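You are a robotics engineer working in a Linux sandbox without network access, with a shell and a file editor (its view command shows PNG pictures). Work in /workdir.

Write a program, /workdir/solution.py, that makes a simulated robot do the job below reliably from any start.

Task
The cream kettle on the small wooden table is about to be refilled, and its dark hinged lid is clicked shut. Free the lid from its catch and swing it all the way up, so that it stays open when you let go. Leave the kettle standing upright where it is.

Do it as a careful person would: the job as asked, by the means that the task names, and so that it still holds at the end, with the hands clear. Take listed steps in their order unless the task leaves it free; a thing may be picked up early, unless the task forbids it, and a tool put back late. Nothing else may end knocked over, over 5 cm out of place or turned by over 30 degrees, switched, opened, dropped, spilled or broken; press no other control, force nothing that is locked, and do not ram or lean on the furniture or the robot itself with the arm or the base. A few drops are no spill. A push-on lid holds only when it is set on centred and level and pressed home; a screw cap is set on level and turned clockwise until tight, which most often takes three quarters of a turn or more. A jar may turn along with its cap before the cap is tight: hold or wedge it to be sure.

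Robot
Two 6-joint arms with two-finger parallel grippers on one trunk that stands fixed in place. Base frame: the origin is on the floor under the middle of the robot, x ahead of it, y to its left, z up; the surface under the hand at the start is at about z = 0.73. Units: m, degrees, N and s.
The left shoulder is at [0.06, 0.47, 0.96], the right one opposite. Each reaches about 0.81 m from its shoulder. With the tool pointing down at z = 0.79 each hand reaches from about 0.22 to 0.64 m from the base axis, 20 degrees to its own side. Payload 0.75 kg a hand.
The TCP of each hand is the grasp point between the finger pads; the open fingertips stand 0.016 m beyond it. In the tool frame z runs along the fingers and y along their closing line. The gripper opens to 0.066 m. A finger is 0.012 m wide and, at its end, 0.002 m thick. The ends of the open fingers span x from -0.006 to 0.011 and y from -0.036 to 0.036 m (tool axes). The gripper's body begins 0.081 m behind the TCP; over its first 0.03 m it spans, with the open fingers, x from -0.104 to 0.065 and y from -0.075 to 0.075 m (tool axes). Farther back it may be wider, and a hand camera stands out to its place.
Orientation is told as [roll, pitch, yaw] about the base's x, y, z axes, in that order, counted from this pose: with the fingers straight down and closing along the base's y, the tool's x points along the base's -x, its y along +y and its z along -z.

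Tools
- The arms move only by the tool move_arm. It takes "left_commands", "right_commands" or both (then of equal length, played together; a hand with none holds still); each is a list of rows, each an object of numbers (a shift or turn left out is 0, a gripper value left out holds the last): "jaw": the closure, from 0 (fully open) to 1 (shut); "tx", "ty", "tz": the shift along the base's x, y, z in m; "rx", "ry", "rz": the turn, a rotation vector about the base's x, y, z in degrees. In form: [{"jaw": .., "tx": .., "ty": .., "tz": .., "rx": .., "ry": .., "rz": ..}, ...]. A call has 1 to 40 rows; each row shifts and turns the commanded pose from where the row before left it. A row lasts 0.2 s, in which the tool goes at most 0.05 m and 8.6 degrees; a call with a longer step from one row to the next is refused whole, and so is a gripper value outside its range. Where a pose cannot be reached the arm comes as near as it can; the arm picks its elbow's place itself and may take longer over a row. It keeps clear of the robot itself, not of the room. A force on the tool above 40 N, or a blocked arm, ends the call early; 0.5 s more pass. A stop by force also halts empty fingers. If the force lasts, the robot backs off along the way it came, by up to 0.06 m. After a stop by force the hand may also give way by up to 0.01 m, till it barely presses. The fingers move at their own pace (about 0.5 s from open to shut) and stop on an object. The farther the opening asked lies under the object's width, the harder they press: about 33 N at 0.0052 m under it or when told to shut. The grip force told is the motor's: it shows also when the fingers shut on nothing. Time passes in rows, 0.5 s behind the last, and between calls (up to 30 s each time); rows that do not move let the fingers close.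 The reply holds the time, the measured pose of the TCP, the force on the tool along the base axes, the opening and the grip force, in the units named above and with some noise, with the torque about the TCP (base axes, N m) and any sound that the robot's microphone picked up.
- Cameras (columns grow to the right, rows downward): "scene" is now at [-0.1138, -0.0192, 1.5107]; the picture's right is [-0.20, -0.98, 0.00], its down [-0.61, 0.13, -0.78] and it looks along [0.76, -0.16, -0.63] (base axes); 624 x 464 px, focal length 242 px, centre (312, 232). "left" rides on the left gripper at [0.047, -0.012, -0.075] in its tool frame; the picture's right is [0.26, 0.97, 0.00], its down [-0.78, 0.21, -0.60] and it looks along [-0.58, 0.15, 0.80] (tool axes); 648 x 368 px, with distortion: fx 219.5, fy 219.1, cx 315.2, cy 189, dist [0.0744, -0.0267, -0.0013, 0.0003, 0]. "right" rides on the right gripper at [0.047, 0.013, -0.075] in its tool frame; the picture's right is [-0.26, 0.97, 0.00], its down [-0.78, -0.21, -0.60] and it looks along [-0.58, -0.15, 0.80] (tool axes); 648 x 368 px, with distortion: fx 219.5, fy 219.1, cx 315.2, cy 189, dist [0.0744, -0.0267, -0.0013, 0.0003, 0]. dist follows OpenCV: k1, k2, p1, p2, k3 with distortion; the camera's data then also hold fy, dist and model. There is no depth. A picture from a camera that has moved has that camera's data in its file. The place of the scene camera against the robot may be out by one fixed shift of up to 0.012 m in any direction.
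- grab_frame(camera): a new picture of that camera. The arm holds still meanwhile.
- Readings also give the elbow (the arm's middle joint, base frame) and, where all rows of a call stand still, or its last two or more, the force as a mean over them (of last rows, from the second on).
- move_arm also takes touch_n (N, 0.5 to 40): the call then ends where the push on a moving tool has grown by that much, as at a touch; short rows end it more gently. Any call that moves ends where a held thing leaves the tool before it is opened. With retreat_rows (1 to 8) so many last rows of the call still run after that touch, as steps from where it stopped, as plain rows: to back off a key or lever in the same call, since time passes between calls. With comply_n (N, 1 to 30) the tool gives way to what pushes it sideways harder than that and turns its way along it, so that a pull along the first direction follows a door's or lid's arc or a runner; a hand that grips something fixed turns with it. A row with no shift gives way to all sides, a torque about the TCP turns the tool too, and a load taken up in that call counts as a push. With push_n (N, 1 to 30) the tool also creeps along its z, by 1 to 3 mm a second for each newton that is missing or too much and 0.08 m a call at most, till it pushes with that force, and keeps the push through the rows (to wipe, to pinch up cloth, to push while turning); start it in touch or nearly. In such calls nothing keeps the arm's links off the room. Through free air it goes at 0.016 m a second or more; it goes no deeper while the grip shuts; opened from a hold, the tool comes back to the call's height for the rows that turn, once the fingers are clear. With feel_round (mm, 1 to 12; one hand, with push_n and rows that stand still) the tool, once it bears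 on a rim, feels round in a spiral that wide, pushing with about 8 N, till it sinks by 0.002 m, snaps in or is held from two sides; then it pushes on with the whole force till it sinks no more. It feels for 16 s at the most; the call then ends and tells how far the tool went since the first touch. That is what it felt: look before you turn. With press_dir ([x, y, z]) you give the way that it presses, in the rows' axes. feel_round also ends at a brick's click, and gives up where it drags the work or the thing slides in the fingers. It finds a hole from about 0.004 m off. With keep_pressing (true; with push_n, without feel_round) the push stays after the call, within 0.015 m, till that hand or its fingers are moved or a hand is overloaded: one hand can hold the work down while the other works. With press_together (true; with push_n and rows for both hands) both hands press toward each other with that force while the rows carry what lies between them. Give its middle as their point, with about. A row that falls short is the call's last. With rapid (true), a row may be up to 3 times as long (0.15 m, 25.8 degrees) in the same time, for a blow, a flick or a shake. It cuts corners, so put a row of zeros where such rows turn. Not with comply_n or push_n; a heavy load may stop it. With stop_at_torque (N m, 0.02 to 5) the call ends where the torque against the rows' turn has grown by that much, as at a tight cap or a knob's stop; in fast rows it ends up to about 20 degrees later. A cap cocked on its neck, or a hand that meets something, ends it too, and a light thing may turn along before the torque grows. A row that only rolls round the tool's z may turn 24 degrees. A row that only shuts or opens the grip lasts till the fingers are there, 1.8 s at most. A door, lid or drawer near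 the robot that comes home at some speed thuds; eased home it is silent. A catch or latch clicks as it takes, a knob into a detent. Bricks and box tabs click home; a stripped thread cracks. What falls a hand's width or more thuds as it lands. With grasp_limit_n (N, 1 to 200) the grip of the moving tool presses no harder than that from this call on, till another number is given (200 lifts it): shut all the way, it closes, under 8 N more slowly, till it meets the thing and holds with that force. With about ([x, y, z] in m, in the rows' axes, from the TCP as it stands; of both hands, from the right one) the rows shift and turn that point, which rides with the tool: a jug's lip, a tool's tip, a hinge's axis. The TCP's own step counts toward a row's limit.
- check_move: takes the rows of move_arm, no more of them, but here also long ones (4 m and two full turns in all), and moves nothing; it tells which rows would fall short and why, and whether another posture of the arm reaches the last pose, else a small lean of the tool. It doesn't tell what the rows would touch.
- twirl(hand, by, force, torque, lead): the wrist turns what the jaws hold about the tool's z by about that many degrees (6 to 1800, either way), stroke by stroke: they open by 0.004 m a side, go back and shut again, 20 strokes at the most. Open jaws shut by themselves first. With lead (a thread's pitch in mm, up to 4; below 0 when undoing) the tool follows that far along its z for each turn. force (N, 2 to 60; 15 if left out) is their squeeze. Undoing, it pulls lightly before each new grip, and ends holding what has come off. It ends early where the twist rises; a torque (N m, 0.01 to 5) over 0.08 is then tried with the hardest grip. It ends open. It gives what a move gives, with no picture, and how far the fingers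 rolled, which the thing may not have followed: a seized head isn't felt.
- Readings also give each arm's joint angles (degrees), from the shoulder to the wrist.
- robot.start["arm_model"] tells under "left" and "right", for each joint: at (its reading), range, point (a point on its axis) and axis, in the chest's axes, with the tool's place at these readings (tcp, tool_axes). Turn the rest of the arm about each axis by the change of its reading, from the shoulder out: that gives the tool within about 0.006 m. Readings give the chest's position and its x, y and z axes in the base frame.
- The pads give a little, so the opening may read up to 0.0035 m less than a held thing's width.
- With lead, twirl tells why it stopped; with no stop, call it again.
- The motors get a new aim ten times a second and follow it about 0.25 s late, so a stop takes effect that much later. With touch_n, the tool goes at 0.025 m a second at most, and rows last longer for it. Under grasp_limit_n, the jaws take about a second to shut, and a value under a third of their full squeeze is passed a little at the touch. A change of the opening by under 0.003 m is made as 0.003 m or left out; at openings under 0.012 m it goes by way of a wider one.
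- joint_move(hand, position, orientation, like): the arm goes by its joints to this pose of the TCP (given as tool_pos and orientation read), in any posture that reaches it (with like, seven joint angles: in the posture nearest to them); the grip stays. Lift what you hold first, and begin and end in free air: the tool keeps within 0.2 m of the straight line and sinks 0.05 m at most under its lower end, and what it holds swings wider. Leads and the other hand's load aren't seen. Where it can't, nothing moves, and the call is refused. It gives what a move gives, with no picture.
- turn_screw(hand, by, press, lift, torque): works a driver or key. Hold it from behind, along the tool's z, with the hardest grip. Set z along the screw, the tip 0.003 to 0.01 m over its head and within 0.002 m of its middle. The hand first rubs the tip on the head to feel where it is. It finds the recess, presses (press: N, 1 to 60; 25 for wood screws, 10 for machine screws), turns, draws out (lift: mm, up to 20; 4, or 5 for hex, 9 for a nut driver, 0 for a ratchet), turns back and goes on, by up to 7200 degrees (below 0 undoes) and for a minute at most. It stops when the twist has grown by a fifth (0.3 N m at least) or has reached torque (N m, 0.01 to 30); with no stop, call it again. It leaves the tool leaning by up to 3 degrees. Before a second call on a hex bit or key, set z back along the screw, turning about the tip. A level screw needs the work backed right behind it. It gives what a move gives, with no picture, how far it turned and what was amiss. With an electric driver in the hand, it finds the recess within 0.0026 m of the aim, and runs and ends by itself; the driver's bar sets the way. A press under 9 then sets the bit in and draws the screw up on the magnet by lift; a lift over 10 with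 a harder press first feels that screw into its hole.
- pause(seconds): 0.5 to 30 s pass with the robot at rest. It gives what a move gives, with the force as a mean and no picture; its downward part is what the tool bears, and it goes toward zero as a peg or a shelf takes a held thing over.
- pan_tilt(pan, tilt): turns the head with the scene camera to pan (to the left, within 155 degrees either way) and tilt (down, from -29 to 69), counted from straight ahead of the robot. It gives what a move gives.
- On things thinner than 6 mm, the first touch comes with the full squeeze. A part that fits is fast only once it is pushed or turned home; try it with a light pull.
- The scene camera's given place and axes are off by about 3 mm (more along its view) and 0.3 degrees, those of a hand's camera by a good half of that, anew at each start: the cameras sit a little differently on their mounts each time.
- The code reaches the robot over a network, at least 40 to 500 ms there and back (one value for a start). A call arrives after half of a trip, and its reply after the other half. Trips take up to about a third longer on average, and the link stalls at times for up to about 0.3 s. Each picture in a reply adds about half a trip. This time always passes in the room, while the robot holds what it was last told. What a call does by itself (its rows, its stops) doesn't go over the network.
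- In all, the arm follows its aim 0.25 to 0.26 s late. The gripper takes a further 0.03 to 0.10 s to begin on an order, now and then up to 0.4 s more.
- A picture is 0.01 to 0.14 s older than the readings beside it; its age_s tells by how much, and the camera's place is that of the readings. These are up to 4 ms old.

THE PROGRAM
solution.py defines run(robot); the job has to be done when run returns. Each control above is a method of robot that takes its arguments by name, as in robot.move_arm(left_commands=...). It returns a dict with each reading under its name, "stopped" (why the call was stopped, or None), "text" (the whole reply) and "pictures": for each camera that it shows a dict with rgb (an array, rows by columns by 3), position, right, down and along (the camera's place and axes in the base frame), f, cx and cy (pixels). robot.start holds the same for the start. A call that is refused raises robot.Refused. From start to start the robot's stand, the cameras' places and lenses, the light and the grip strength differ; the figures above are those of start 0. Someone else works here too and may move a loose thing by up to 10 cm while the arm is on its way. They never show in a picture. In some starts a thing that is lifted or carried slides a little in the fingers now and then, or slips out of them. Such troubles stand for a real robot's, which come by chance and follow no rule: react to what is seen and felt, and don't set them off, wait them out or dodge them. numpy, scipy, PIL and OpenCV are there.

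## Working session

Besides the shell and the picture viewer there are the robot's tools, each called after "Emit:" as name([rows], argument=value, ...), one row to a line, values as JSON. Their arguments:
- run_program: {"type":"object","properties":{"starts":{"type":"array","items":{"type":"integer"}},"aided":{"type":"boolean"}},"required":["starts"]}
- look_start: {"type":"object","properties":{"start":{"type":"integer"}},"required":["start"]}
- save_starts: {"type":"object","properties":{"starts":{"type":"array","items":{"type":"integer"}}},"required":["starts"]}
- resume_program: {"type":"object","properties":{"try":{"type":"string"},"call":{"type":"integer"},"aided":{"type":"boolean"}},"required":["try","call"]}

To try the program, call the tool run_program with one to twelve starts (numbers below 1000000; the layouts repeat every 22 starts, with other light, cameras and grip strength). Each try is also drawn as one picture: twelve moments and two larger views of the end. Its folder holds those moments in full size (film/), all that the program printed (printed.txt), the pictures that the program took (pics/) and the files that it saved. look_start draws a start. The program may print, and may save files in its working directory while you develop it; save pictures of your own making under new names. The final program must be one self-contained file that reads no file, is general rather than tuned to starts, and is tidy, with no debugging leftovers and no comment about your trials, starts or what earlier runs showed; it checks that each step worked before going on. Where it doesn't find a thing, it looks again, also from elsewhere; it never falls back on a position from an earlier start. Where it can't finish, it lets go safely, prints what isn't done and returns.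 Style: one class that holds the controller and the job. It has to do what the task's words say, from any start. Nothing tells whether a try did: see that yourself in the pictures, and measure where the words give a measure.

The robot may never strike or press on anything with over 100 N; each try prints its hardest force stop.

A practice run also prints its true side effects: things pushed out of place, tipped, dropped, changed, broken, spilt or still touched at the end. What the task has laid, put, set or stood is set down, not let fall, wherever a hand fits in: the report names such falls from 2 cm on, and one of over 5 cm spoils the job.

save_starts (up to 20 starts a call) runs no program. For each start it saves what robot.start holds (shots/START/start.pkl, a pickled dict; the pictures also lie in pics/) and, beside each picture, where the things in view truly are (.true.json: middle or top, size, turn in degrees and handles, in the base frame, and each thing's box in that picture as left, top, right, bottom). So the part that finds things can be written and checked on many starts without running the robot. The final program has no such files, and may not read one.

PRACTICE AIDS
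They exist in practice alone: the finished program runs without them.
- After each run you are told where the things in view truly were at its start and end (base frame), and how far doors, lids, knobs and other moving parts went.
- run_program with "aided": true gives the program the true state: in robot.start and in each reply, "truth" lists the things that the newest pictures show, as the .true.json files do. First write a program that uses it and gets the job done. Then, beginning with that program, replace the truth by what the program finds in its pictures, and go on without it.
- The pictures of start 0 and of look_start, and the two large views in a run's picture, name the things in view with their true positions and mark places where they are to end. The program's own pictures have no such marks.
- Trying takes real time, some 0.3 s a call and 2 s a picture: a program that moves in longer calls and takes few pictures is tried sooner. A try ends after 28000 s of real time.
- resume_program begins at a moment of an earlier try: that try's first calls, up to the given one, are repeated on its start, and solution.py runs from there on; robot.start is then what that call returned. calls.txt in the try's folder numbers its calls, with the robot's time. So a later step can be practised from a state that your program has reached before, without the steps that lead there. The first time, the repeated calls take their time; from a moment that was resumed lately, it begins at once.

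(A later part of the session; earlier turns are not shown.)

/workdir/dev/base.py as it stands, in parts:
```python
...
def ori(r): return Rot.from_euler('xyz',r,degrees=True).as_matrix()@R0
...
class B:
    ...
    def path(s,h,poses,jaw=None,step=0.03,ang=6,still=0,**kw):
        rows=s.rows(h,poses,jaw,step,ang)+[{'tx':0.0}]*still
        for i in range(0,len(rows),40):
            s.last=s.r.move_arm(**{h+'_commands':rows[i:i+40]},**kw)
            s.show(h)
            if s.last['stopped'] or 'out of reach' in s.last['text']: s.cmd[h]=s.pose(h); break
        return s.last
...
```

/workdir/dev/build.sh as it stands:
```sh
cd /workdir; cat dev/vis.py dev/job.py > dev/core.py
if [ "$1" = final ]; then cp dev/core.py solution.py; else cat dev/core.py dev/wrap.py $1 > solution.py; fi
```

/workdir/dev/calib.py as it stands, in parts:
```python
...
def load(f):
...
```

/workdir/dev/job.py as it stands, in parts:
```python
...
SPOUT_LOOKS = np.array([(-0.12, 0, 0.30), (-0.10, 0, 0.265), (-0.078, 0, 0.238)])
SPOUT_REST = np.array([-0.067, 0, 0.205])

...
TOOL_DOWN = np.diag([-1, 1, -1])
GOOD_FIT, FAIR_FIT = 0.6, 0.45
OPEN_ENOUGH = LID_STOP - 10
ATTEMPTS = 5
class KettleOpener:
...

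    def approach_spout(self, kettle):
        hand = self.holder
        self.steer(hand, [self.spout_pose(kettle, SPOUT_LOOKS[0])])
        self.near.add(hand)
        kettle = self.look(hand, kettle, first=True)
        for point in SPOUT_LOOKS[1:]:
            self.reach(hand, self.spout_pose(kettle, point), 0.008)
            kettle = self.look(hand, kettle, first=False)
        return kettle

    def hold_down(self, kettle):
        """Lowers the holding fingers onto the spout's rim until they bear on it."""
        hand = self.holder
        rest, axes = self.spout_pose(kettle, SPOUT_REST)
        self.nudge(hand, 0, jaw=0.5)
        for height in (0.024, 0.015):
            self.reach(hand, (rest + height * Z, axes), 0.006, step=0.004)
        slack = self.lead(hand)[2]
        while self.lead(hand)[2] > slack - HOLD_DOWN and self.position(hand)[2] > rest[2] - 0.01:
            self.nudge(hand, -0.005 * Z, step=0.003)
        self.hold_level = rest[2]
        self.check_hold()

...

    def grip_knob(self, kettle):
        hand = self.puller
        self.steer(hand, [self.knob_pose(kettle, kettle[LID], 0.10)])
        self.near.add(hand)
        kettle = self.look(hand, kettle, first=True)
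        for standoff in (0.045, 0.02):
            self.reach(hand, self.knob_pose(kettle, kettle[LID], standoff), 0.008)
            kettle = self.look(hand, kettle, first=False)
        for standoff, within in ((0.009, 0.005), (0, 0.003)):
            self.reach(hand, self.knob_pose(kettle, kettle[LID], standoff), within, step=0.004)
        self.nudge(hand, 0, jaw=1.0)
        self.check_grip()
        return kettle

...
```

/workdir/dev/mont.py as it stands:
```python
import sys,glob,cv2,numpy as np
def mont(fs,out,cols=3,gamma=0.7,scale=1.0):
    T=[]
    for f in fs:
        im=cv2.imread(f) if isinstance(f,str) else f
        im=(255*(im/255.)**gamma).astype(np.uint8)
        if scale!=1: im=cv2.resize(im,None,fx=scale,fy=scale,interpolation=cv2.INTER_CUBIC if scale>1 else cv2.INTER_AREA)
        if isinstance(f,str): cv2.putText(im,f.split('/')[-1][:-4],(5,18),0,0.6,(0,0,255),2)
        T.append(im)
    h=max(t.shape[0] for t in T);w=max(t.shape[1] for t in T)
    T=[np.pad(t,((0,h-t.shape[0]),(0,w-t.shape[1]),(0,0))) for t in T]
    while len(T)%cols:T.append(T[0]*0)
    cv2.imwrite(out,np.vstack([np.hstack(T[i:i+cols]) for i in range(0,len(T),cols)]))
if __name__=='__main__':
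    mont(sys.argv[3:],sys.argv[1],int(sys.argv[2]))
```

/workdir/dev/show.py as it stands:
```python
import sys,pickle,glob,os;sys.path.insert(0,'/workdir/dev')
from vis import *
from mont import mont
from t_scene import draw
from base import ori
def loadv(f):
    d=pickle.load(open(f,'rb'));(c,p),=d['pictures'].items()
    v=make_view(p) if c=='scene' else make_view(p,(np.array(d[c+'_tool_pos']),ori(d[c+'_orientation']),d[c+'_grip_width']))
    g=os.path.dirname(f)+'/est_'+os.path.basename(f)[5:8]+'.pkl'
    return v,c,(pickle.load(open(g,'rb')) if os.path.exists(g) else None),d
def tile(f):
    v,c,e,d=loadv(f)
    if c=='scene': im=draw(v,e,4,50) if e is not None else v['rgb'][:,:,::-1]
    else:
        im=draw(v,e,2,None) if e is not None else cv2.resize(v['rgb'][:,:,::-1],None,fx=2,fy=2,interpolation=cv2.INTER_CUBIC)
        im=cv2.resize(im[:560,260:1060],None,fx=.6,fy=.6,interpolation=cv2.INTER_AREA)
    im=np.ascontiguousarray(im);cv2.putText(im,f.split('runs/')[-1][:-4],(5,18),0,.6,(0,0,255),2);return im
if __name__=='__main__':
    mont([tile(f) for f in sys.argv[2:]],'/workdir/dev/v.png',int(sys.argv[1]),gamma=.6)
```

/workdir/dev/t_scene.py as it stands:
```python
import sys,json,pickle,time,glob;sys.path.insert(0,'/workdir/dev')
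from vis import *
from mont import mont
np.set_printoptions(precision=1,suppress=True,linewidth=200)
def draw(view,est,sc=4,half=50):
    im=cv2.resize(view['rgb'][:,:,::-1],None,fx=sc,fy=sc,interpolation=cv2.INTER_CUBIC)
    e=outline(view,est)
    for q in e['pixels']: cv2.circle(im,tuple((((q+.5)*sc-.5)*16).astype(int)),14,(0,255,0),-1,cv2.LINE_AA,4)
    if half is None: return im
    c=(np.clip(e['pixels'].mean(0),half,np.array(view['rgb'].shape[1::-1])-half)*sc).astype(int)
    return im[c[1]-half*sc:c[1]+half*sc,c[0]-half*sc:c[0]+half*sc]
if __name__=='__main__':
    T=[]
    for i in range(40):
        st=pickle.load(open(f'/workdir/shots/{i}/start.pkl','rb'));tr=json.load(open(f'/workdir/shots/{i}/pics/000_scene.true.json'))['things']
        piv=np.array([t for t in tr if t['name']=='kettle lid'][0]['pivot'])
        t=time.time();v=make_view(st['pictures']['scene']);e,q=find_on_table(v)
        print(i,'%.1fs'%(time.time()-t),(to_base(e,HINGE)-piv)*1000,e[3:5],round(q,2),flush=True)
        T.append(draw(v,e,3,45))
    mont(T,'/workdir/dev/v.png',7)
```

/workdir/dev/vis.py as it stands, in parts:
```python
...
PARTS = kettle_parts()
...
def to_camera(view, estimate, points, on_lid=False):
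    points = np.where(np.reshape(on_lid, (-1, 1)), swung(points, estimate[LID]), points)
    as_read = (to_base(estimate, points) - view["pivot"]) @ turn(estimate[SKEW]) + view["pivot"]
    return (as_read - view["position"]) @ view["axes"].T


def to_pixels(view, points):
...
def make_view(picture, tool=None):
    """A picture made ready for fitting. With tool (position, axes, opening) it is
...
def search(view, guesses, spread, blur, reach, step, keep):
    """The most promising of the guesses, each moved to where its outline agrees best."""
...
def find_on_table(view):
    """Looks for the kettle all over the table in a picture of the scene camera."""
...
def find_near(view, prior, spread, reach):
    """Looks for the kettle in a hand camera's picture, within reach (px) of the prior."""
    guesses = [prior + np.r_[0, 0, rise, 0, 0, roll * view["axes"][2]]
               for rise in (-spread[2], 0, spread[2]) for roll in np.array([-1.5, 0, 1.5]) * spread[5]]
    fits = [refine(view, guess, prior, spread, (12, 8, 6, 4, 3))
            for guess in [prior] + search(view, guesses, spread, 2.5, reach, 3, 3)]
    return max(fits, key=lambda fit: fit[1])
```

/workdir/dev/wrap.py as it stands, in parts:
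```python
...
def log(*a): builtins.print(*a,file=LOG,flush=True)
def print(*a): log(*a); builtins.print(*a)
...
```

```bash
cd /workdir && cat > dev/margins.py <<'EOF'
import sys,re,glob,numpy as np
num=r'[-\d.]+'
for d in sys.argv[1:]:
    L=open(d+'/log.txt').read().split('\n');sec='';q={};mv={};felt=[];rest=[];first={}
    for l in L:
        if l.startswith('-- '): sec=l[3:]
        m=re.search(r'SEE (\w+) .* q ([\d.]+) err (.*)',l)
        if m:
            q.setdefault(sec if m[1]=='hand' else 'scene',[]).append(float(m[2]))
            if m[1]=='hand' and sec not in first and m[3]: first[sec]=np.linalg.norm([float(x) for x in re.findall(num,m[3])])
        m=re.match(r' *\d+ ([lr]) t\d+ \[(.*?)\] lead \[(.*?)\] F \[(.*?)\] w ([\d.]+)(?:.*lid (\S+) k \[.*\] \S+ (\d+))?',l)
        if m:
            f=lambda s:[float(x) for x in s.split()]
            mv.setdefault(sec,[]).append(f(m[2])+f(m[3])+f(m[4])+[float(m[5]),float(m[6] or 'nan'),float(m[7] or 'nan')])
        if 'felt' in l: felt.append(float(l.split()[-1]))
        if 'rest miss' in l: rest.append(float(l.split()[-1]))
    A={k:np.array(v) for k,v in mv.items()};F=lambda k:np.linalg.norm(A[k][:,6:9],axis=1).max()
    s=A['swing_open'];c=A['free_catch']
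    aims=felt[0]+3;lags=[]
    for a in felt[1:]:
        aims+=12 if aims<62 else 3;lags.append(aims-a)
    print(d[5:],'q sc %.2f h %.2f p %.2f'%(min(q['scene']),min(q['approach_spout']),min(q['grip_knob'])),'err %2.0f %2.0f'%(first.get('approach_spout',0),first.get('grip_knob',0)),'rest',rest,
      'lead %2.0f'%c[:,5].max(),'F hold %2.0f catch %2.0f swing %2.0f go %2.0f'%(F('hold_down'),F('free_catch'),F('swing_open'),F('let_go')),'w %.1f-%.1f'%(1000*s[:,9].min(),1000*c[:,9].max()),
      'n@stop',int((s[:,10]>81.5).sum()),'tilt',np.r_[s[:,11],c[:,11]].max(),'felt',felt[-1],'lag',np.round(lags,1).tolist())
EOF
python3 dev/margins.py runs/012* runs/015*
```

```text
012_start3 q sc 0.91 h 0.86 p 0.75 err  9  4 rest [-1.2] lead 26 F hold 19 catch 20 swing 26 go 17 w 22.7-22.7 n@stop 3 tilt 1.0 felt 84.5 lag [0.2, 2.2, 2.0, 2.0, 1.5, 1.5, 1.2, 0.2, 0.0, 2.8, 4.0]
012_start6 q sc 0.86 h 0.82 p 0.67 err 43 15 rest [-2.7] lead 29 F hold 21 catch 25 swing 25 go 19 w 22.8-22.8 n@stop 2 tilt 0.0 felt 79.5 lag [3.5, 4.5, 4.5, 5.2, 6.2, 4.8, 4.8, 4.5, 3.8, 5.2, 7.8]
012_start7 q sc 0.84 h 0.85 p 0.75 err  5  3 rest [0.5] lead 33 F hold 20 catch 18 swing 24 go 17 w 21.3-22.7 n@stop 3 tilt 1.0 felt 83.75 lag [2.0, 1.8, 2.0, 1.5, 1.0, -0.2, -0.5, -0.5, -0.2, 2.2, 4.0]
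012_start8 q sc 0.89 h 0.86 p 0.73 err  8 15 rest [0.9] lead 30 F hold 21 catch 21 swing 27 go 23 w 21.8-22.6 n@stop 4 tilt 1.0 felt 78.5 lag [0.5, 1.0, 2.0, 2.2, 2.5, 2.2, 2.8, 4.0, 5.0, 7.0]
015_start13 q sc 0.86 h 0.87 p 0.71 err 11 10 rest [-3.9] lead 21 F hold 22 catch 12 swing 19 go 19 w 23.0-23.0 n@stop 3 tilt 0.0 felt 83.25 lag [1.0, 1.8, 2.0, 2.0, 1.8, 1.0, 0.2, -1.0, 1.0, 2.2]
015_start14 q sc 0.90 h 0.87 p 0.73 err  7 12 rest [-4.9] lead 28 F hold 27 catch 19 swing 27 go 20 w 21.8-22.4 n@stop 3 tilt 1.0 felt 82.25 lag [1.5, 2.2, 1.5, 2.0, 1.5, 1.8, 1.0, 1.0, 3.0, 4.8]
015_start15 q sc 0.87 h 0.81 p 0.70 err  7  9 rest [-2.0] lead 21 F hold 22 catch 11 swing 21 go 20 w 20.8-22.1 n@stop 1 tilt 0.0 felt 86.75 lag [0.2, -0.2, -1.2, -1.0, -1.0, -1.2, -1.2, -1.2, -0.8, 0.5, 2.2]
015_start16 q sc 0.89 h 0.87 p 0.76 err  4  9 rest [-1.9] lead 26 F hold 23 catch 14 swing 23 go 18 w 22.6-22.6 n@stop 3 tilt 1.0 felt 81.5 lag [2.2, 0.8, 2.5, 2.5, 2.5, 1.5, 1.8, 1.2, 3.2, 5.0]
015_start17 q sc 0.86 h 0.87 p 0.71 err  4  3 rest [-2.8] lead 26 F hold 16 catch 16 swing 21 go 18 w 22.8-22.8 n@stop 3 tilt 1.0 felt 83.5 lag [-1.0, -0.5, -0.8, -1.2, -1.2, -1.2, -1.5, -1.2, 0.8, 3.0]
015_start18 q sc 0.87 h 0.84 p 0.74 err 15  9 rest [-1.7] lead 27 F hold 18 catch 13 swing 25 go 20 w 20.9-22.4 n@stop 3 tilt 1.0 felt 79.75 lag [-1.8, -2.0, -2.0, -1.5, -0.8, -1.0, -0.5, 1.2, 2.5]
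015_start19 q sc 0.86 h 0.88 p 0.70 err 13  8 rest [-1.1] lead 26 F hold 18 catch 15 swing 20 go 18 w 22.7-22.7 n@stop 2 tilt 0.0 felt 82.5 lag [1.8, 1.2, 1.0, 1.0, -0.5, -1.5, -2.2, -0.5, 1.2]
015_start20 q sc 0.86 h 0.83 p 0.71 err  9  9 rest [-3.5] lead 24 F hold 22 catch 12 swing 22 go 18 w 21.3-22.6 n@stop 3 tilt 1.0 felt 81.0 lag [-1.0, -1.5, -1.2, -1.8, -1.0, -0.2, -0.2, 0.0, 1.5, 3.5]
015_start21 q sc 0.83 h 0.87 p 0.78 err  7 13 rest [-0.2] lead 23 F hold 21 catch 14 swing 27 go 24 w 21.8-22.1 n@stop 4 tilt 1.0 felt 80.5 lag [-1.0, 0.0, 0.2, 1.0, 1.2, 1.0, 1.5, 2.8, 4.0, 6.0]
015_start22 q sc 0.86 h 0.83 p 0.74 err 13  6 rest [-2.5] lead 26 F hold 24 catch 15 swing 23 go 19 w 22.6-22.6 n@stop 3 tilt 0.0 felt 85.5 lag [2.8, 1.5, 2.0, 1.0, -0.5, -0.8, -1.0, -2.0, 0.2, 2.0]
015_start23 q sc 0.83 h 0.88 p 0.69 err 15  5 rest [-3.6] lead 32 F hold 19 catch 23 swing 19 go 18 w 22.7-22.7 n@stop 2 tilt 1.0 felt 82.25 lag [1.5, 0.5, 1.2, 0.2, 1.2, 0.5, 0.5, -0.8, -0.8, 0.2, 2.8]
015_start24 q sc 0.85 h 0.87 p 0.75 err  2  6 rest [0.9] lead 23 F hold 24 catch 15 swing 26 go 19 w 23.0-23.0 n@stop 3 tilt 1.0 felt 81.0 lag [-0.2, -0.8, -1.5, 0.0, 0.2, 0.5, 0.5, 1.2, 3.2, 4.8]
```

View /workdir/runs/015_start19/film.png

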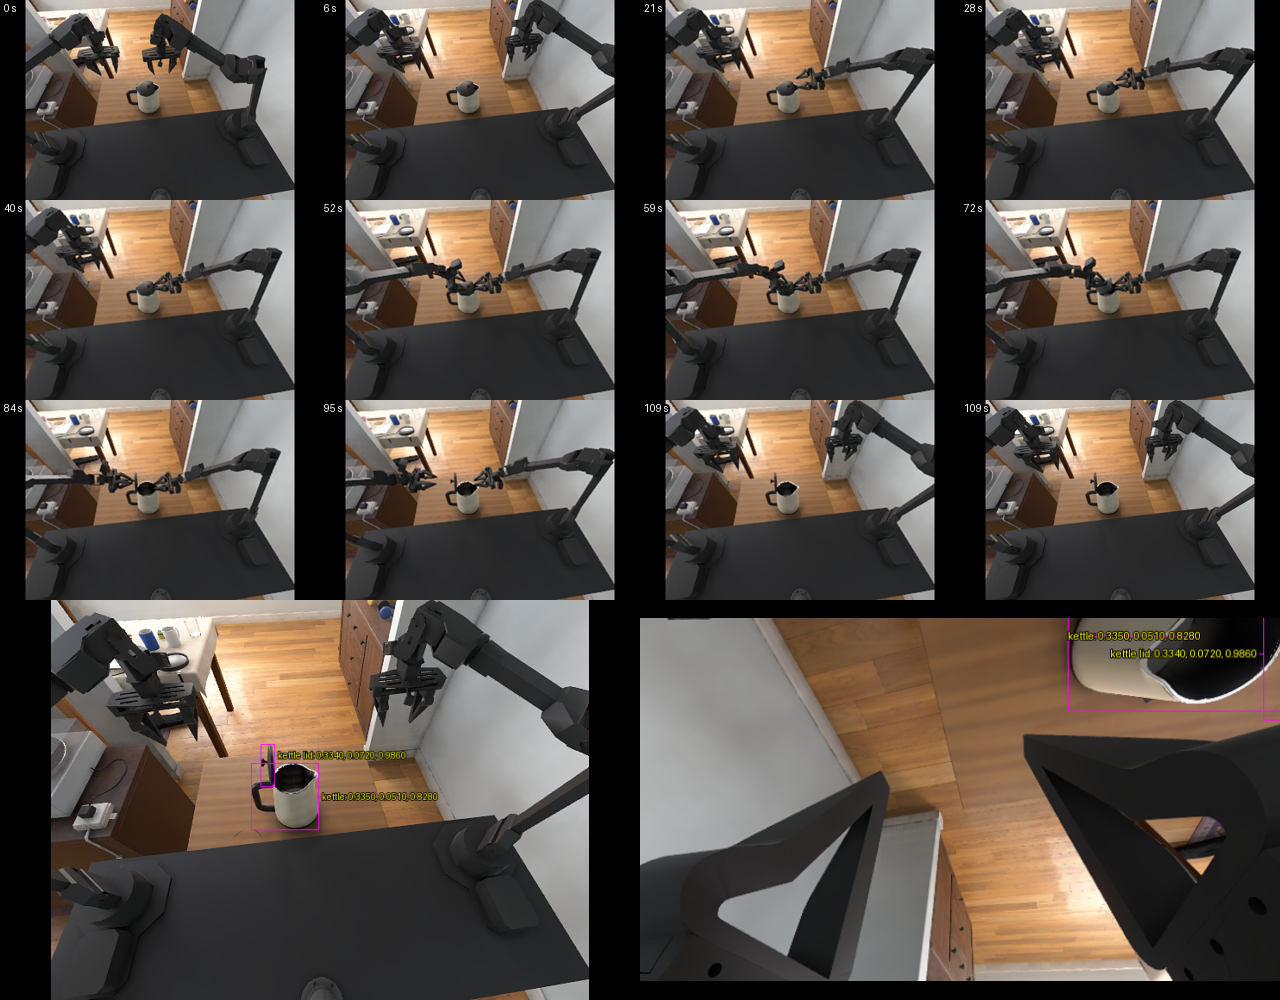

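```bash
cd /workdir && for s in 15 23; do awk '/-- free_catch/{p=1} p' runs/015_start$s/log.txt | grep -v felt | head -24 | cut -c1-140; done; python3 dev/show.py 4 $(for s in 13 14 15 18 19 20 21 23; do ls runs/015_start$s/snap*left.pkl | tail -1; done) $(for s in 13 14 15 23; do ls runs/015_start$s/snap*right.pkl | tail -1; done)
```

```text
-- free_catch
 33 l t59 [347.6   6.9 966.7] lead [ 1.3 -2.4  4.9] F [-6  4 -3] w 0.0221  | lid 0.0 k [0.34, 0.047, 0.828] 90.0 0  
 34 l t60 [347.5   7.1 966.9] lead [ 1.4 -1.6  9.7] F [-4  0 -6] w 0.0221  | lid 0.1 k [0.34, 0.047, 0.828] 90.0 0  
 35 l t62 [347.2   7.9 967.1] lead [ 1.7 -1.4 14.5] F [ -3  -2 -10] w 0.0221  | lid 0.1 k [0.34, 0.047, 0.828] 90.0 0  
 36 l t63 [346.6   8.7 968.1] lead [ 2.3 -1.2 18.5] F [-2 -4 -9] w 0.0221  | lid 1.0 k [0.339, 0.049, 0.828] 90.0 0  
 37 l t65 [346.7   9.9 972.2] lead [ 2.2 -1.4 19.4] F [ 0 -3 -9] w 0.0221  | lid 3.9 k [0.339, 0.049, 0.828] 90.0 0  
 38 l t66 [346.5  10.8 975.5] lead [ 2.4 -1.3 21.1] F [ -2   0 -10] w 0.0219  | lid 6.6 k [0.339, 0.049, 0.828] 90.0 0  
-- swing_open
 39 l t69 [349.3  22.9 991.1] lead [-3.  -0.2 12.7] F [ 14 -15  -1] w 0.0217  | lid 20.3 k [0.339, 0.049, 0.828] 90.0 0  
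 40 l t71 [ 350.7   34.8 1003.1] lead [-4.3  0.  11.4] F [ 13 -14  -3] w 0.0216  | lid 32.1 k [0.339, 0.049, 0.828] 90.0 0  
 41 l t72 [ 351.6   49.8 1012.8] lead [-5.1 -0.8  9.8] F [ 16 -14  -2] w 0.0215  | lid 44.6 k [0.339, 0.049, 0.828] 90.0 0  
 42 l t74 [ 352.7   65.5 1018.6] lead [-6.1 -0.9  8.9] F [ 16 -12  -3] w 0.0211  | lid 56.5 k [0.339, 0.049, 0.828] 90.0 0  
 43 l t76 [ 353.7   82.5 1021. ] lead [-7.  -1.5  8.1] F [ 16 -10  -4] w 0.0211  | lid 68.3 k [0.339, 0.049, 0.828] 91.0 0  
 44 l t77 [ 352.9   87.  1021.1] lead [-6.2 -1.9  7.9] F [13 -8 -3] w 0.0211  | lid 71.2 k [0.338, 0.049, 0.828] 91.0 0  
 45 l t79 [ 351.5   91.5 1021.2] lead [-4.8 -2.3  7.5] F [11 -6 -2] w 0.0211  | lid 74.3 k [0.338, 0.05, 0.828] 92.0 0  
 46 l t80 [ 349.4   96.  1021.1] lead [-2.6 -2.7  7. ] F [ 6 -4 -2] w 0.021  | lid 77.3 k [0.336, 0.05, 0.828] 92.0 0  
 47 l t81 [ 348.7   99.3 1020.9] lead [-1.9 -1.9  6.5] F [ 6 -3  0] w 0.021  | lid 79.8 k [0.336, 0.051, 0.828] 93.0 0  
 48 l t82 [ 348.3  101.9 1020.4] lead [-1.5 -0.5  6.1] F [ 7 -6 -1] w 0.021  | lid 81.5 k [0.336, 0.051, 0.828] 93.0 0  
 49 l t84 [ 347.8  103.8 1020. ] lead [-1.   1.5  5.5] F [ 11 -13  -3] w 0.0208  | lid 82.0 k [0.335, 0.051, 0.828] 93.0 0  
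-- let_go
 50 l t85 [ 347.7  103.8 1020. ] lead [0.1 0.  6. ] F [ 4 -9 -2] w 0.0208  | lid 82.0 k [0.335, 0.051, 0.828] 93.0 0  
 51 l t87 [ 346.4  104.4 1020.1] lead [ 1.4 -0.6  5.9] F [ 2 -3 -3] w 0.0459  | lid 81.9 k [0.336, 0.051, 0.828] 93.0 0  
 52 l t90 [ 347.   183.6 1038.4] lead [-1.1  0.   4.5] F [12 -6 -5] w 0.0459  | lid 81.9 k [0.336, 0.051, 0.828] 93.0 0  
 53 r t93 [336.4 -51.7 964.5] lead [ 5.3  3.3 12.8] F [ -2  -2 -10] w 0.033  | lid 81.8 k [0.338, 0.05, 0.828] 91.0 0  
-- free_catch
 32 l t59 [338.5   7.1 954.7] lead [ 1.  -2.5  3.7] F [-9  9 -2] w 0.0227  | lid -0.0 k [0.339, 0.047, 0.828] 90.0 0  
 33 l t60 [338.4   7.3 954.8] lead [ 1.1 -1.7  8.6] F [-3 -1 -6] w 0.0227  | lid 0.1 k [0.339, 0.047, 0.828] 90.0 0  
 34 l t62 [338.3   7.8 955.3] lead [ 1.2 -1.2 13.1] F [-2 -2 -9] w 0.0227  | lid 0.1 k [0.339, 0.047, 0.828] 90.0 0  
 35 l t63 [338.1   8.3 955.4] lead [ 1.4 -0.7 18. ] F [  0  -7 -12] w 0.0227  | lid 0.1 k [0.339, 0.047, 0.828] 90.0 0  
 36 l t65 [338.    9.  956.1] lead [ 1.5 -0.4 22.3] F [  2  -8 -14] w 0.0227  | lid 0.1 k [0.339, 0.047, 0.828] 90.0 0  
 37 l t66 [337.   10.1 956.4] lead [ 2.6 -0.5 27. ] F [  2  -9 -17] w 0.0227  | lid 0.2 k [0.339, 0.048, 0.828] 90.0 1  
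 38 l t68 [336.5  10.8 956.7] lead [ 3.1 -0.2 31.7] F [  4 -13 -19] w 0.0227  | lid 0.2 k [0.338, 0.049, 0.828] 90.0 1  
 39 l t69 [338.4  14.4 969.7] lead [ 1.2 -2.8 23.7] F [  2  -1 -11] w 0.0227  | lid 11.5 k [0.339, 0.048, 0.828] 90.0 0  
-- swing_open
 40 l t72 [337.8  26.1 983.4] lead [-0.2  1.4 13.6] F [ 12 -14  -4] w 0.0227  | lid 25.6 k [0.339, 0.048, 0.828] 90.0 0  
 41 l t74 [337.5  39.8 994.4] lead [ 0.2  0.7 12.3] F [ 12 -12  -4] w 0.0227  | lid 38.7 k [0.339, 0.048, 0.828] 90.0 0  
 42 l t76 [ 337.2   53.5 1001.4] lead [ 0.7  1.9 12.1] F [ 13 -12  -4] w 0.0227  | lid 50.3 k [0.339, 0.048, 0.828] 90.0 0  
 43 l t78 [ 336.7   70.9 1005.6] lead [ 1.4  0.5 11.5] F [11 -7 -6] w 0.0227  | lid 63.6 k [0.339, 0.048, 0.828] 90.0 0  
 44 l t79 [ 336.8   73.7 1005.9] lead [ 1.3  1.8 11.5] F [ 11 -10  -5] w 0.0227  | lid 65.8 k [0.339, 0.048, 0.828] 90.0 0  
 45 l t80 [ 336.7   78.8 1006.3] lead [ 1.4  0.8 11.3] F [ 12 -10  -6] w 0.0227  | lid 69.5 k [0.339, 0.048, 0.828] 90.0 0  
 46 l t82 [ 336.4   83.2 1006.3] lead [ 1.8  0.5 11.2] F [ 8 -8 -6] w 0.0227  | lid 72.7 k [0.339, 0.048, 0.828] 90.0 0  
 47 l t83 [ 336.2   88.9 1005.9] lead [ 2.  -1.  11.4] F [ 5 -5 -4] w 0.0227  | lid 76.8 k [0.339, 0.048, 0.828] 90.0 0  
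 48 l t84 [ 336.4   93.2 1005.8] lead [ 1.9 -1.2 11. ] F [ 1 -5 -4] w 0.0227  | lid 80.1 k [0.339, 0.048, 0.828] 90.0 0  
 49 l t86 [ 335.    96.1 1005.2] lead [ 3.3 -0.1 10.9] F [ 3 -8 -5] w 0.0227  | lid 82.0 k [0.339, 0.049, 0.828] 91.0 0  
 50 l t87 [ 334.1   96.7 1005.4] lead [4.3 3.4 9.9] F [  5 -14  -4] w 0.0227  | lid 82.0 k [0.338, 0.049, 0.828] 91.0 0  
-- let_go
 51 l t88 [ 333.3   96.9 1005.6] lead [ 0.8 -0.2  5.8] F [  6 -10  -2] w 0.0227  | lid 82.0 k [0.338, 0.049, 0.828] 91.0 0  
 52 l t91 [ 333.2   96.9 1005.5] lead [ 0.9 -0.2  5.9] F [ 1 -1  0] w 0.0457  | lid 81.8 k [0.339, 0.049, 0.828] 91.0 0  
```

View /workdir/dev/v.png

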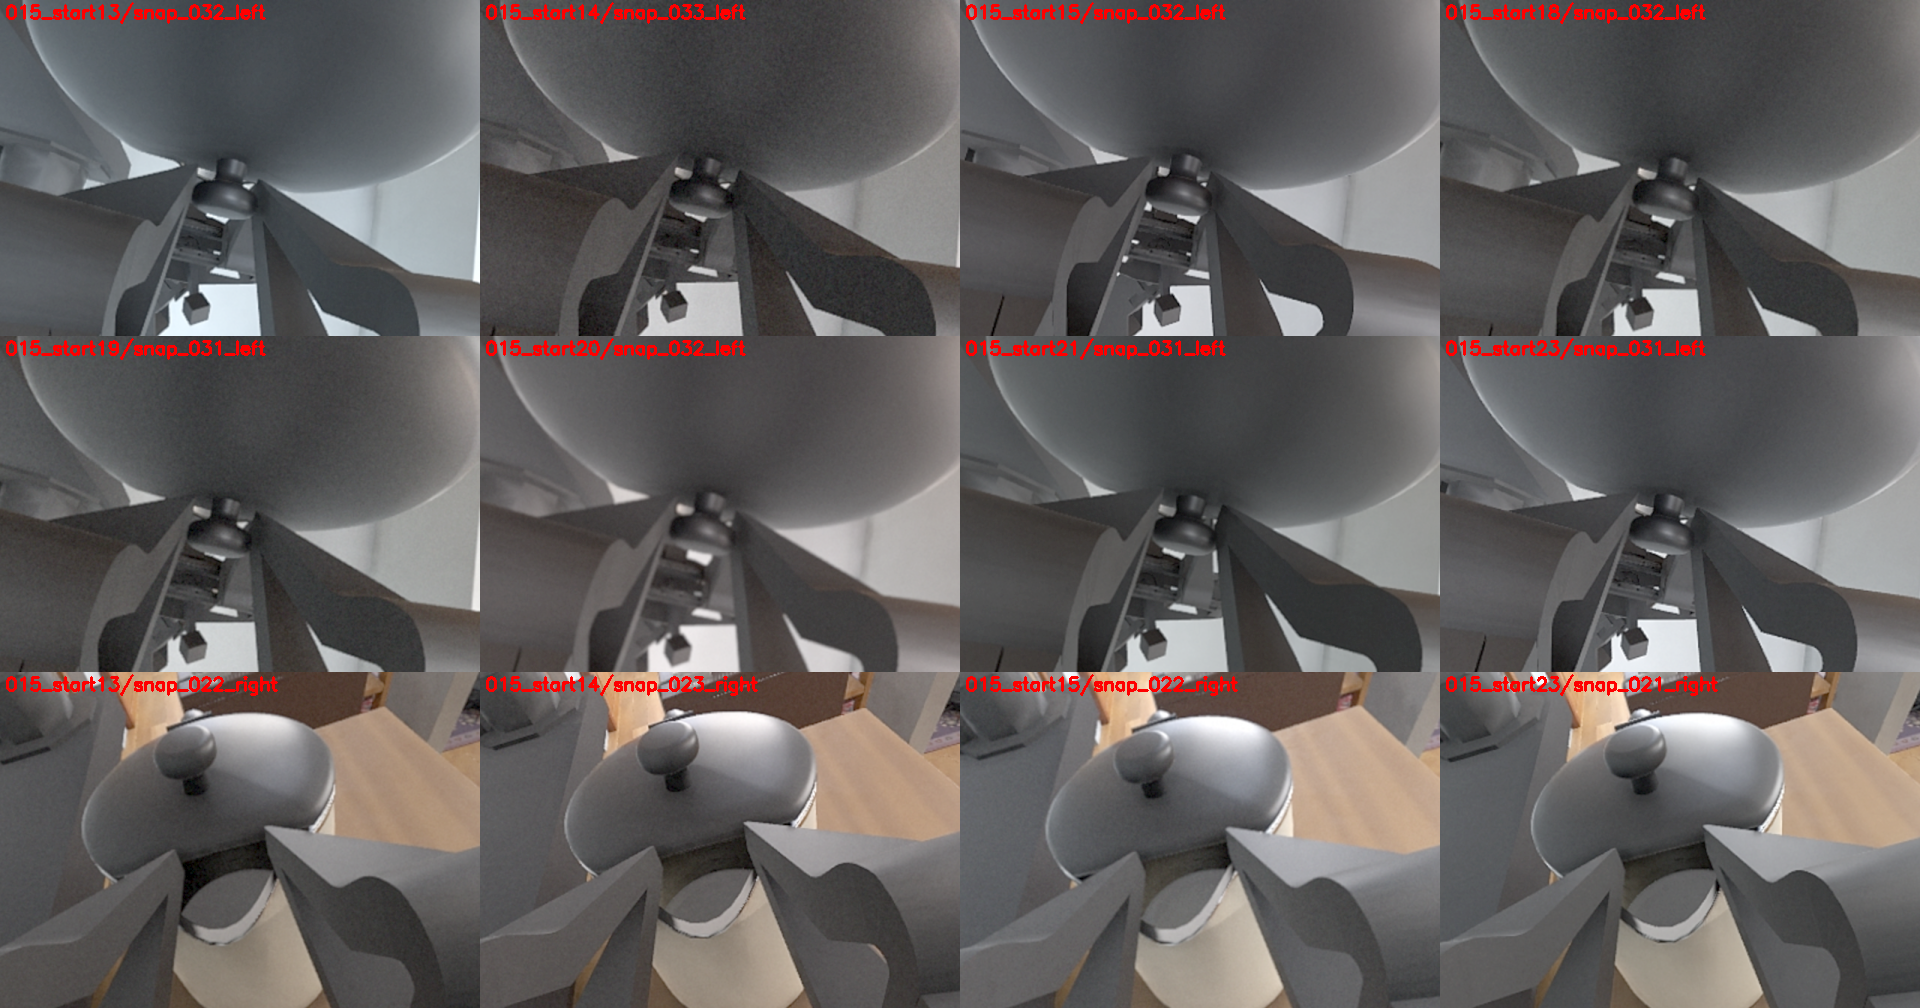

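```bash
cd /workdir && python3 - <<'EOF'
s=open('dev/job.py').read()
def rep(a,b):
    global s
    assert s.count(a)==1,a
    s=s.replace(a,b)
rep('SPOUT_REST = np.array([-0.067, 0, 0.205])','SPOUT_REST = np.array([-0.069, 0, 0.2025])')
rep('for height in (0.024, 0.015):','for height in (0.026, 0.016):')
rep('''GOOD_FIT, FAIR_FIT = 0.6, 0.45
''','''GOOD_FIT, FAIR_FIT = 0.6, 0.45        # share of the outline that must lie on edges
''')
rep('''    def approach_spout(self, kettle):
''','''    def approach_spout(self, kettle):
        """Brings the holding hand over the spout, looking anew at each stage."""
''')
rep('''    def grip_knob(self, kettle):
''','''    def grip_knob(self, kettle):
        """Brings the pulling hand to the knob, looking anew at each stage, and grips it."""
''')
open('dev/job.py','w').write(s)
s=open('dev/vis.py').read()
if not s.startswith('"""'):
    s='"""Opens a kettle\'s hinged lid. The kettle is found by fitting its outline to the cameras\' pictures."""\n\n'+s
open('dev/vis.py','w').write(s)
EOF
cat > dev/t_blank.py <<'EOF'
import sys,pickle;sys.path.insert(0,'/workdir/dev')
from show import *
rng=np.random.default_rng(0)
for f in('runs/015_start13/snap_003_scene.pkl','runs/015_start13/snap_005_right.pkl'):
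    d=pickle.load(open(f,'rb'));(c,p),=d['pictures'].items();v0,c,e,_=loadv(f)
    for name,rgb in(('black',p['rgb']*0),('white',p['rgb']*0+255),('noise',rng.integers(0,255,p['rgb'].shape).astype(np.uint8)),('flipped',p['rgb'][::-1].copy())):
        q=dict(p,rgb=rgb)
        if c=='scene': print(c,name,round(find_on_table(make_view(q))[1],2))
        else: print(c,name,round(find_near(make_view(q,(np.array(d['right_tool_pos']),ori(d['right_orientation']),.066)),e,np.array([.014,.014,.014,.2,.1,3.5,3.5,3.5]),75)[1],2))
    if c=='scene':
        q=dict(p,along=(-np.array(p['along'])).tolist(),right=(-np.array(p['right'])).tolist());print('facing away',find_on_table(make_view(q))[1])
        rgb=p['rgb'].copy();px=to_pixels(v0,to_camera(v0,e,np.vstack([x[1] for x in PARTS])));m=np.zeros(rgb.shape[:2],np.uint8);cv2.fillConvexPoly(m,cv2.convexHull(px.astype(np.int32)),1)
        rgb=cv2.inpaint(rgb,cv2.dilate(m,np.ones((11,11),np.uint8)),5,cv2.INPAINT_TELEA);print('kettle painted out',find_on_table(make_view(dict(p,rgb=rgb))))
    else:
        for sh in((0,-.5,0),(.5,0,0),(0,0,.5)): print('far',find_near(v0,e+np.r_[sh,0,0,0,0,0],np.array([.014,.014,.014,.2,.1,3.5,3.5,3.5]),75)[1])
EOF
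python3 dev/t_blank.py; sh dev/build.sh final; sed -n '/^KNOB_DEPTH/,$p' solution.py; python3 -m pyflakes solution.py; awk 'length>120' solution.py
```

```text
scene black 0.0
scene white 0.0
scene noise 0.57
scene flipped 0.72
facing away 0.0
kettle painted out (array([   0.6801,    0.3801,    0.7129, -147.3087,   87.0434,   -0.0769,   -0.062 ,   -0.0056]), 0.5428036588065737)
right black 0.0
right white 0.0
right noise 0.52
right flipped 0.51
far 0.0
far 0.5986827063965786
far 0.0
KNOB_DEPTH = 0.007                    # the knob's middle lies this far beyond the TCP
KNOB_WIDTHS = (0.018, 0.026)          # openings that mean a grip across the knob's head

# The holding hand's TCP in the kettle's frame: where it looks from, and where
# its half-shut fingers lie on the spout's rim, short of the lid.
SPOUT_LOOKS = np.array([(-0.12, 0, 0.30), (-0.10, 0, 0.265), (-0.078, 0, 0.238)])
SPOUT_REST = np.array([-0.069, 0, 0.2025])

# The joints are soft, so a push is set by how far the aim lies beyond the tool.
HOLD_DOWN = 0.016
MOST_PULL = 0.065
SAG = 0.012

HANDS = ("left", "right")
TOOL_DOWN = np.diag([-1, 1, -1])
GOOD_FIT, FAIR_FIT = 0.6, 0.45        # share of the outline that must lie on edges
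OPEN_ENOUGH = LID_STOP - 10
ATTEMPTS = 5


class KettleOpener:
    """One hand holds the kettle down by its spout while the other pulls the lid
    off its catch by the knob and swings it to its stop. A step that doesn't work
    raises RuntimeError; the hands then let go and the job starts from a new look."""

    def __init__(self, robot):
        self.robot = robot
        self.reading = robot.start
        self.aim = {hand: self.pose(hand) for hand in HANDS}
        self.puller = self.holder = self.hold_level = None
        self.near = set()
        self.felt_stop = False

    # Moving

    def pose(self, hand):
        angles = Rotation.from_euler("xyz", self.reading[f"{hand}_orientation"], degrees=True)
        return np.array(self.reading[f"{hand}_tool_pos"]), angles.as_matrix() @ TOOL_DOWN

    def position(self, hand):
        return self.pose(hand)[0]

    def lead(self, hand):
        """How far the hand's aim lies ahead of the hand."""
        return self.aim[hand][0] - self.position(hand)

    def steer(self, hand, poses, step=0.02, jaw=None):
        """Takes the hand's aim through the poses and lets the hand settle."""
        rows = []
        for position, axes in poses:
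            shift = position - self.aim[hand][0]
            spin = Rotation.from_matrix(axes @ self.aim[hand][1].T).as_rotvec(degrees=True)
            count = int(max(np.linalg.norm(shift) / step, np.linalg.norm(spin) / (300 * step))) + 1
            rows += [dict(zip(("tx", "ty", "tz", "rx", "ry", "rz"), (np.r_[shift, spin] / count).tolist()))] * count
            self.aim[hand] = position, axes
        rows += [{"tx": 0.0}] * (2 if jaw is None else 5)
        if jaw is not None:
            rows = [dict(row, jaw=jaw) for row in rows]
        for first in range(0, len(rows), 40):
            try:
                self.reading = self.robot.move_arm(**{f"{hand}_commands": rows[first:first + 40]})
            except self.robot.Refused as refusal:
                self.aim[hand] = self.pose(hand)
                raise RuntimeError(f"a move was refused: {refusal}") from refusal
            if self.reading["stopped"]:
                self.aim = {hand: self.pose(hand) for hand in HANDS}
                raise RuntimeError(f"a move ended early: {self.reading['stopped']}")
            if "out of reach" in self.reading["text"]:
                self.aim[hand] = self.pose(hand)
                raise RuntimeError(f"the {hand} hand cannot reach its place")

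    def nudge(self, hand, shift, step=0.01, jaw=None):
        position, axes = self.aim[hand]
        self.steer(hand, [(position + shift, axes)], step, jaw)

    def reach(self, hand, pose, within, step=0.01):
        """Brings the hand itself to the pose, making up for what it trails its aim by."""
        position, axes = pose
        for _ in range(2):
            self.steer(hand, [(position + self.lead(hand), axes)], step)
            miss = np.linalg.norm(position - self.position(hand))
            if miss < within:
                return
        if miss > 2 * within:
            raise RuntimeError(f"the {hand} hand did not get to its place")

    def park(self):
        """Takes the hands out of the head's view. In free air they trail their aim but
        little, so a long lead means that a stop has put the count of the aim out."""
        for hand, side in zip(HANDS, (1, -1)):
            self.steer(hand, [(np.array([0.32, 0.25 * side, 1.13]), TOOL_DOWN)], jaw=0.0)
            if np.linalg.norm(self.lead(hand)) > 0.015:
                self.aim[hand] = self.pose(hand)

    @staticmethod
    def knob_pose(kettle, angle, standoff=0.0):
        """The pulling hand's pose at the knob. It comes from the handle's side and tilts
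        less than the lid does, so that it stays clear of the handle."""
        axes = turn(Y, 45 + 0.45 * min(angle, LID_STOP)) @ np.diag([1, -1, -1])
        point = swung(KNOB, angle) - (KNOB_DEPTH + standoff) * axes[:, 2]
        return to_base(kettle, point), turn(-kettle[SKEW]) @ turn(Z, kettle[YAW]) @ axes

    @staticmethod
    def spout_pose(kettle, point):
        """The holding hand's pose: nearly level, facing the spout, with its camera on top."""
        axes = turn(Y, -70) @ np.diag([1, -1, -1])
        return to_base(kettle, point), turn(-kettle[SKEW]) @ turn(Z, kettle[YAW]) @ axes

    # Looking

    def picture(self, camera):
        picture = self.robot.grab_frame(camera=camera)["pictures"][camera]
        if camera == "scene":
            return make_view(picture)
        return make_view(picture, (*self.pose(camera), self.reading[f"{camera}_grip_width"]))

    def survey(self):
        """Finds the kettle with the head's camera, turning the head if need be."""
        for direction in (None, (0, 50), (20, 45), (-20, 45)):
            if direction:
                self.reading = self.robot.pan_tilt(pan=direction[0], tilt=direction[1])
            kettle, support = find_on_table(self.picture("scene"))
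            if support > GOOD_FIT:
                kettle[LID] = np.clip(kettle[LID], 0, 90) * (kettle[LID] > 3)
                return kettle
        raise RuntimeError("no upright kettle is to be seen")

    def look(self, hand, kettle, first):
        """Where the kettle is as this hand's readings count, from its own camera."""
        shift, skew, reach, enough = (0.014, 3.5, 75, GOOD_FIT) if first else (0.004, 1.2, 21, FAIR_FIT)
        spread = np.array([shift, shift, shift, 0.2, 2 if kettle[LID] > 3 else 0.1, skew, skew, skew])
        for rise in (0, 0.015):
            if rise:
                self.nudge(hand, rise * Z)
            seen, support = find_near(self.picture(hand), kettle, spread, reach)
            if support > enough and np.linalg.norm(seen[PLACE] - kettle[PLACE]) < 5 * shift:
                return seen
        raise RuntimeError(f"the {hand} camera does not show the kettle where it was")

    def check_unmoved(self, kettle):
        seen, support = find_on_table(self.picture("scene"))
        shift = np.linalg.norm(seen[PLACE] - kettle[PLACE])
        turned = (seen[YAW] - kettle[YAW] + 180) % 360 - 180
        if support > GOOD_FIT and (shift > 0.015 or abs(turned) > 8):
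            raise RuntimeError("the kettle has been moved")

    # The steps

    def approach_spout(self, kettle):
        """Brings the holding hand over the spout, looking anew at each stage."""
        hand = self.holder
        self.steer(hand, [self.spout_pose(kettle, SPOUT_LOOKS[0])])
        self.near.add(hand)
        kettle = self.look(hand, kettle, first=True)
        for point in SPOUT_LOOKS[1:]:
            self.reach(hand, self.spout_pose(kettle, point), 0.008)
            kettle = self.look(hand, kettle, first=False)
        return kettle

    def hold_down(self, kettle):
        """Lowers the holding fingers onto the spout's rim until they bear on it."""
        hand = self.holder
        rest, axes = self.spout_pose(kettle, SPOUT_REST)
        self.nudge(hand, 0, jaw=0.5)
        for height in (0.026, 0.016):
            self.reach(hand, (rest + height * Z, axes), 0.006, step=0.004)
        slack = self.lead(hand)[2]
        while self.lead(hand)[2] > slack - HOLD_DOWN and self.position(hand)[2] > rest[2] - 0.01:
            self.nudge(hand, -0.005 * Z, step=0.003)
        self.hold_level = rest[2]
        self.check_hold()

    def check_hold(self):
        if abs(self.position(self.holder)[2] - self.hold_level) > 0.008:
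            raise RuntimeError("the holding fingers do not lie on the spout")

    def grip_knob(self, kettle):
        """Brings the pulling hand to the knob, looking anew at each stage, and grips it."""
        hand = self.puller
        self.steer(hand, [self.knob_pose(kettle, kettle[LID], 0.10)])
        self.near.add(hand)
        kettle = self.look(hand, kettle, first=True)
        for standoff in (0.045, 0.02):
            self.reach(hand, self.knob_pose(kettle, kettle[LID], standoff), 0.008)
            kettle = self.look(hand, kettle, first=False)
        for standoff, within in ((0.009, 0.005), (0, 0.003)):
            self.reach(hand, self.knob_pose(kettle, kettle[LID], standoff), within, step=0.004)
        self.nudge(hand, 0, jaw=1.0)
        self.check_grip()
        return kettle

    def check_grip(self):
        if not KNOB_WIDTHS[0] < self.reading[f"{self.puller}_grip_width"] < KNOB_WIDTHS[1]:
            raise RuntimeError("the knob is not in the grip")

    def lid_angle(self, kettle):
        """The lid's angle, from where the pulling hand is on its arc."""
        angles = np.arange(-5, 110, 0.25)
        arc = np.array([self.knob_pose(kettle, angle)[0] for angle in angles])
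        return angles[np.linalg.norm(arc - self.position(self.puller), axis=1).argmin()]

    def free_catch(self, kettle):
        """Pulls the knob up a little harder each time, without turning, until the lid comes."""
        hand = self.puller
        shut, slack = self.position(hand)[2], self.lead(hand)[2]
        while self.position(hand)[2] < shut + 0.008:
            if self.lead(hand)[2] > slack + MOST_PULL:
                raise RuntimeError("the lid did not come off its catch")
            self.nudge(hand, turn(Z, kettle[YAW]) @ (0.001, 0, 0.005), step=0.003)
            self.check_grip()
            self.check_hold()

    def swing_open(self, kettle):
        """Leads the knob round the hinge until the hand is held up by the lid's stop."""
        def follow(angles):
            poses = [self.knob_pose(kettle, angle) for angle in angles]
            self.steer(self.puller, [(position + SAG * Z, axes) for position, axes in poses], step=0.005)
            self.check_grip()
            return angles[-1] - self.lid_angle(kettle)

        angle, least_lag = self.lid_angle(kettle) + 3, np.inf
        while angle < LID_STOP + 20:
            angles = angle + 3 * np.arange(1, 5 if angle < LID_STOP - 20 else 2)
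            angle, lag = angles[-1], follow(angles)
            if lag > 14:
                break
            if angle > LID_STOP - 20:
                least_lag = min(least_lag, lag)
            if angle - lag > LID_STOP - 14 and lag > least_lag + 3:
                return
        raise RuntimeError("the lid did not come to its stop")

    def let_go(self):
        """Takes the strain off, opens the grip and draws both hands back the way they came."""
        if self.puller in self.near:
            hand = self.puller
            if self.reading[f"{hand}_grip_width"] < KNOB_WIDTHS[1]:
                self.nudge(hand, 0.5 * SAG * Z - self.lead(hand), step=0.003)
                self.nudge(hand, 0, jaw=0.3)
            self.nudge(hand, SAG * Z - 0.08 * self.aim[hand][1][:, 2])
            self.near.remove(hand)
        if self.holder in self.near:
            hand = self.holder
            self.nudge(hand, (0.04 + SAG - self.lead(hand)[2]) * Z)
            self.nudge(hand, -0.06 * self.aim[hand][1][:, 2])
            self.near.remove(hand)

    def open_lid(self, kettle):
        self.felt_stop = False
        self.puller, self.holder = HANDS if np.sin(np.radians(kettle[YAW])) > 0 else HANDS[::-1]
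        at_spout = self.approach_spout(kettle)
        self.check_unmoved(kettle)
        self.hold_down(at_spout)
        at_knob = self.grip_knob(kettle)
        if at_knob[LID] < 10:
            self.free_catch(at_knob)
        self.swing_open(at_knob)
        self.felt_stop = True

    def run(self):
        for attempt in range(ATTEMPTS + 1):
            try:
                self.let_go()
                self.park()
                kettle = self.survey()
                if self.felt_stop and kettle[LID] >= OPEN_ENOUGH:
                    print(f"Done: the lid stands open at about {kettle[LID]:.0f} degrees.")
                    return
                if attempt < ATTEMPTS:
                    self.open_lid(kettle)
            except RuntimeError as trouble:
                print(f"Starting again: {trouble}.")
        print("Not done: the kettle's lid was not seen standing fully open.")


def run(robot):
    KettleOpener(robot).run()
python3.13: No module named pyflakes
```

```bash
cd /workdir && sed -i 's/^GOOD_FIT, FAIR_FIT = 0.6, 0.45 /GOOD_FIT, FAIR_FIT = 0.7, 0.45 /' dev/job.py && python3 - <<'EOF'
s=open('/workdir/dev/job.py').read().rstrip('\n')+'\n'
open('/workdir/dev/job.py','w').write(s)
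EOF
sh dev/build.sh final; grep -n "GOOD_FIT, FAIR" solution.py | head -1; grep -nE "truth|open\(|pickle|print" solution.py; sed -n '1,10p' solution.py; grep -n -B5 "^KNOB_DEPTH" solution.py; md5sum solution.py
```

```text
295:GOOD_FIT, FAIR_FIT = 0.7, 0.45        # share of the outline that must lie on edges
492:    def swing_open(self, kettle):
536:        self.swing_open(at_knob)
546:                    print(f"Done: the lid stands open at about {kettle[LID]:.0f} degrees.")
551:                print(f"Starting again: {trouble}.")
552:        print("Not done: the kettle's lid was not seen standing fully open.")
"""Opens a kettle's hinged lid. The kettle is found by fitting its outline to the cameras' pictures."""

import cv2
import numpy as np
from scipy.ndimage import map_coordinates
from scipy.optimize import least_squares
from scipy.spatial.transform import Rotation

X, Y, Z = np.eye(3)

275-    fits = [refine(view, guess, prior, spread, (12, 8, 6, 4, 3))
276-            for guess in [prior] + search(view, guesses, spread, 2.5, reach, 3, 3)]
277-    return max(fits, key=lambda fit: fit[1])
278-
279-
280:KNOB_DEPTH = 0.007                    # the knob's middle lies this far beyond the TCP
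23218fa2f9d7badd29ba476e2930c618  solution.py
```

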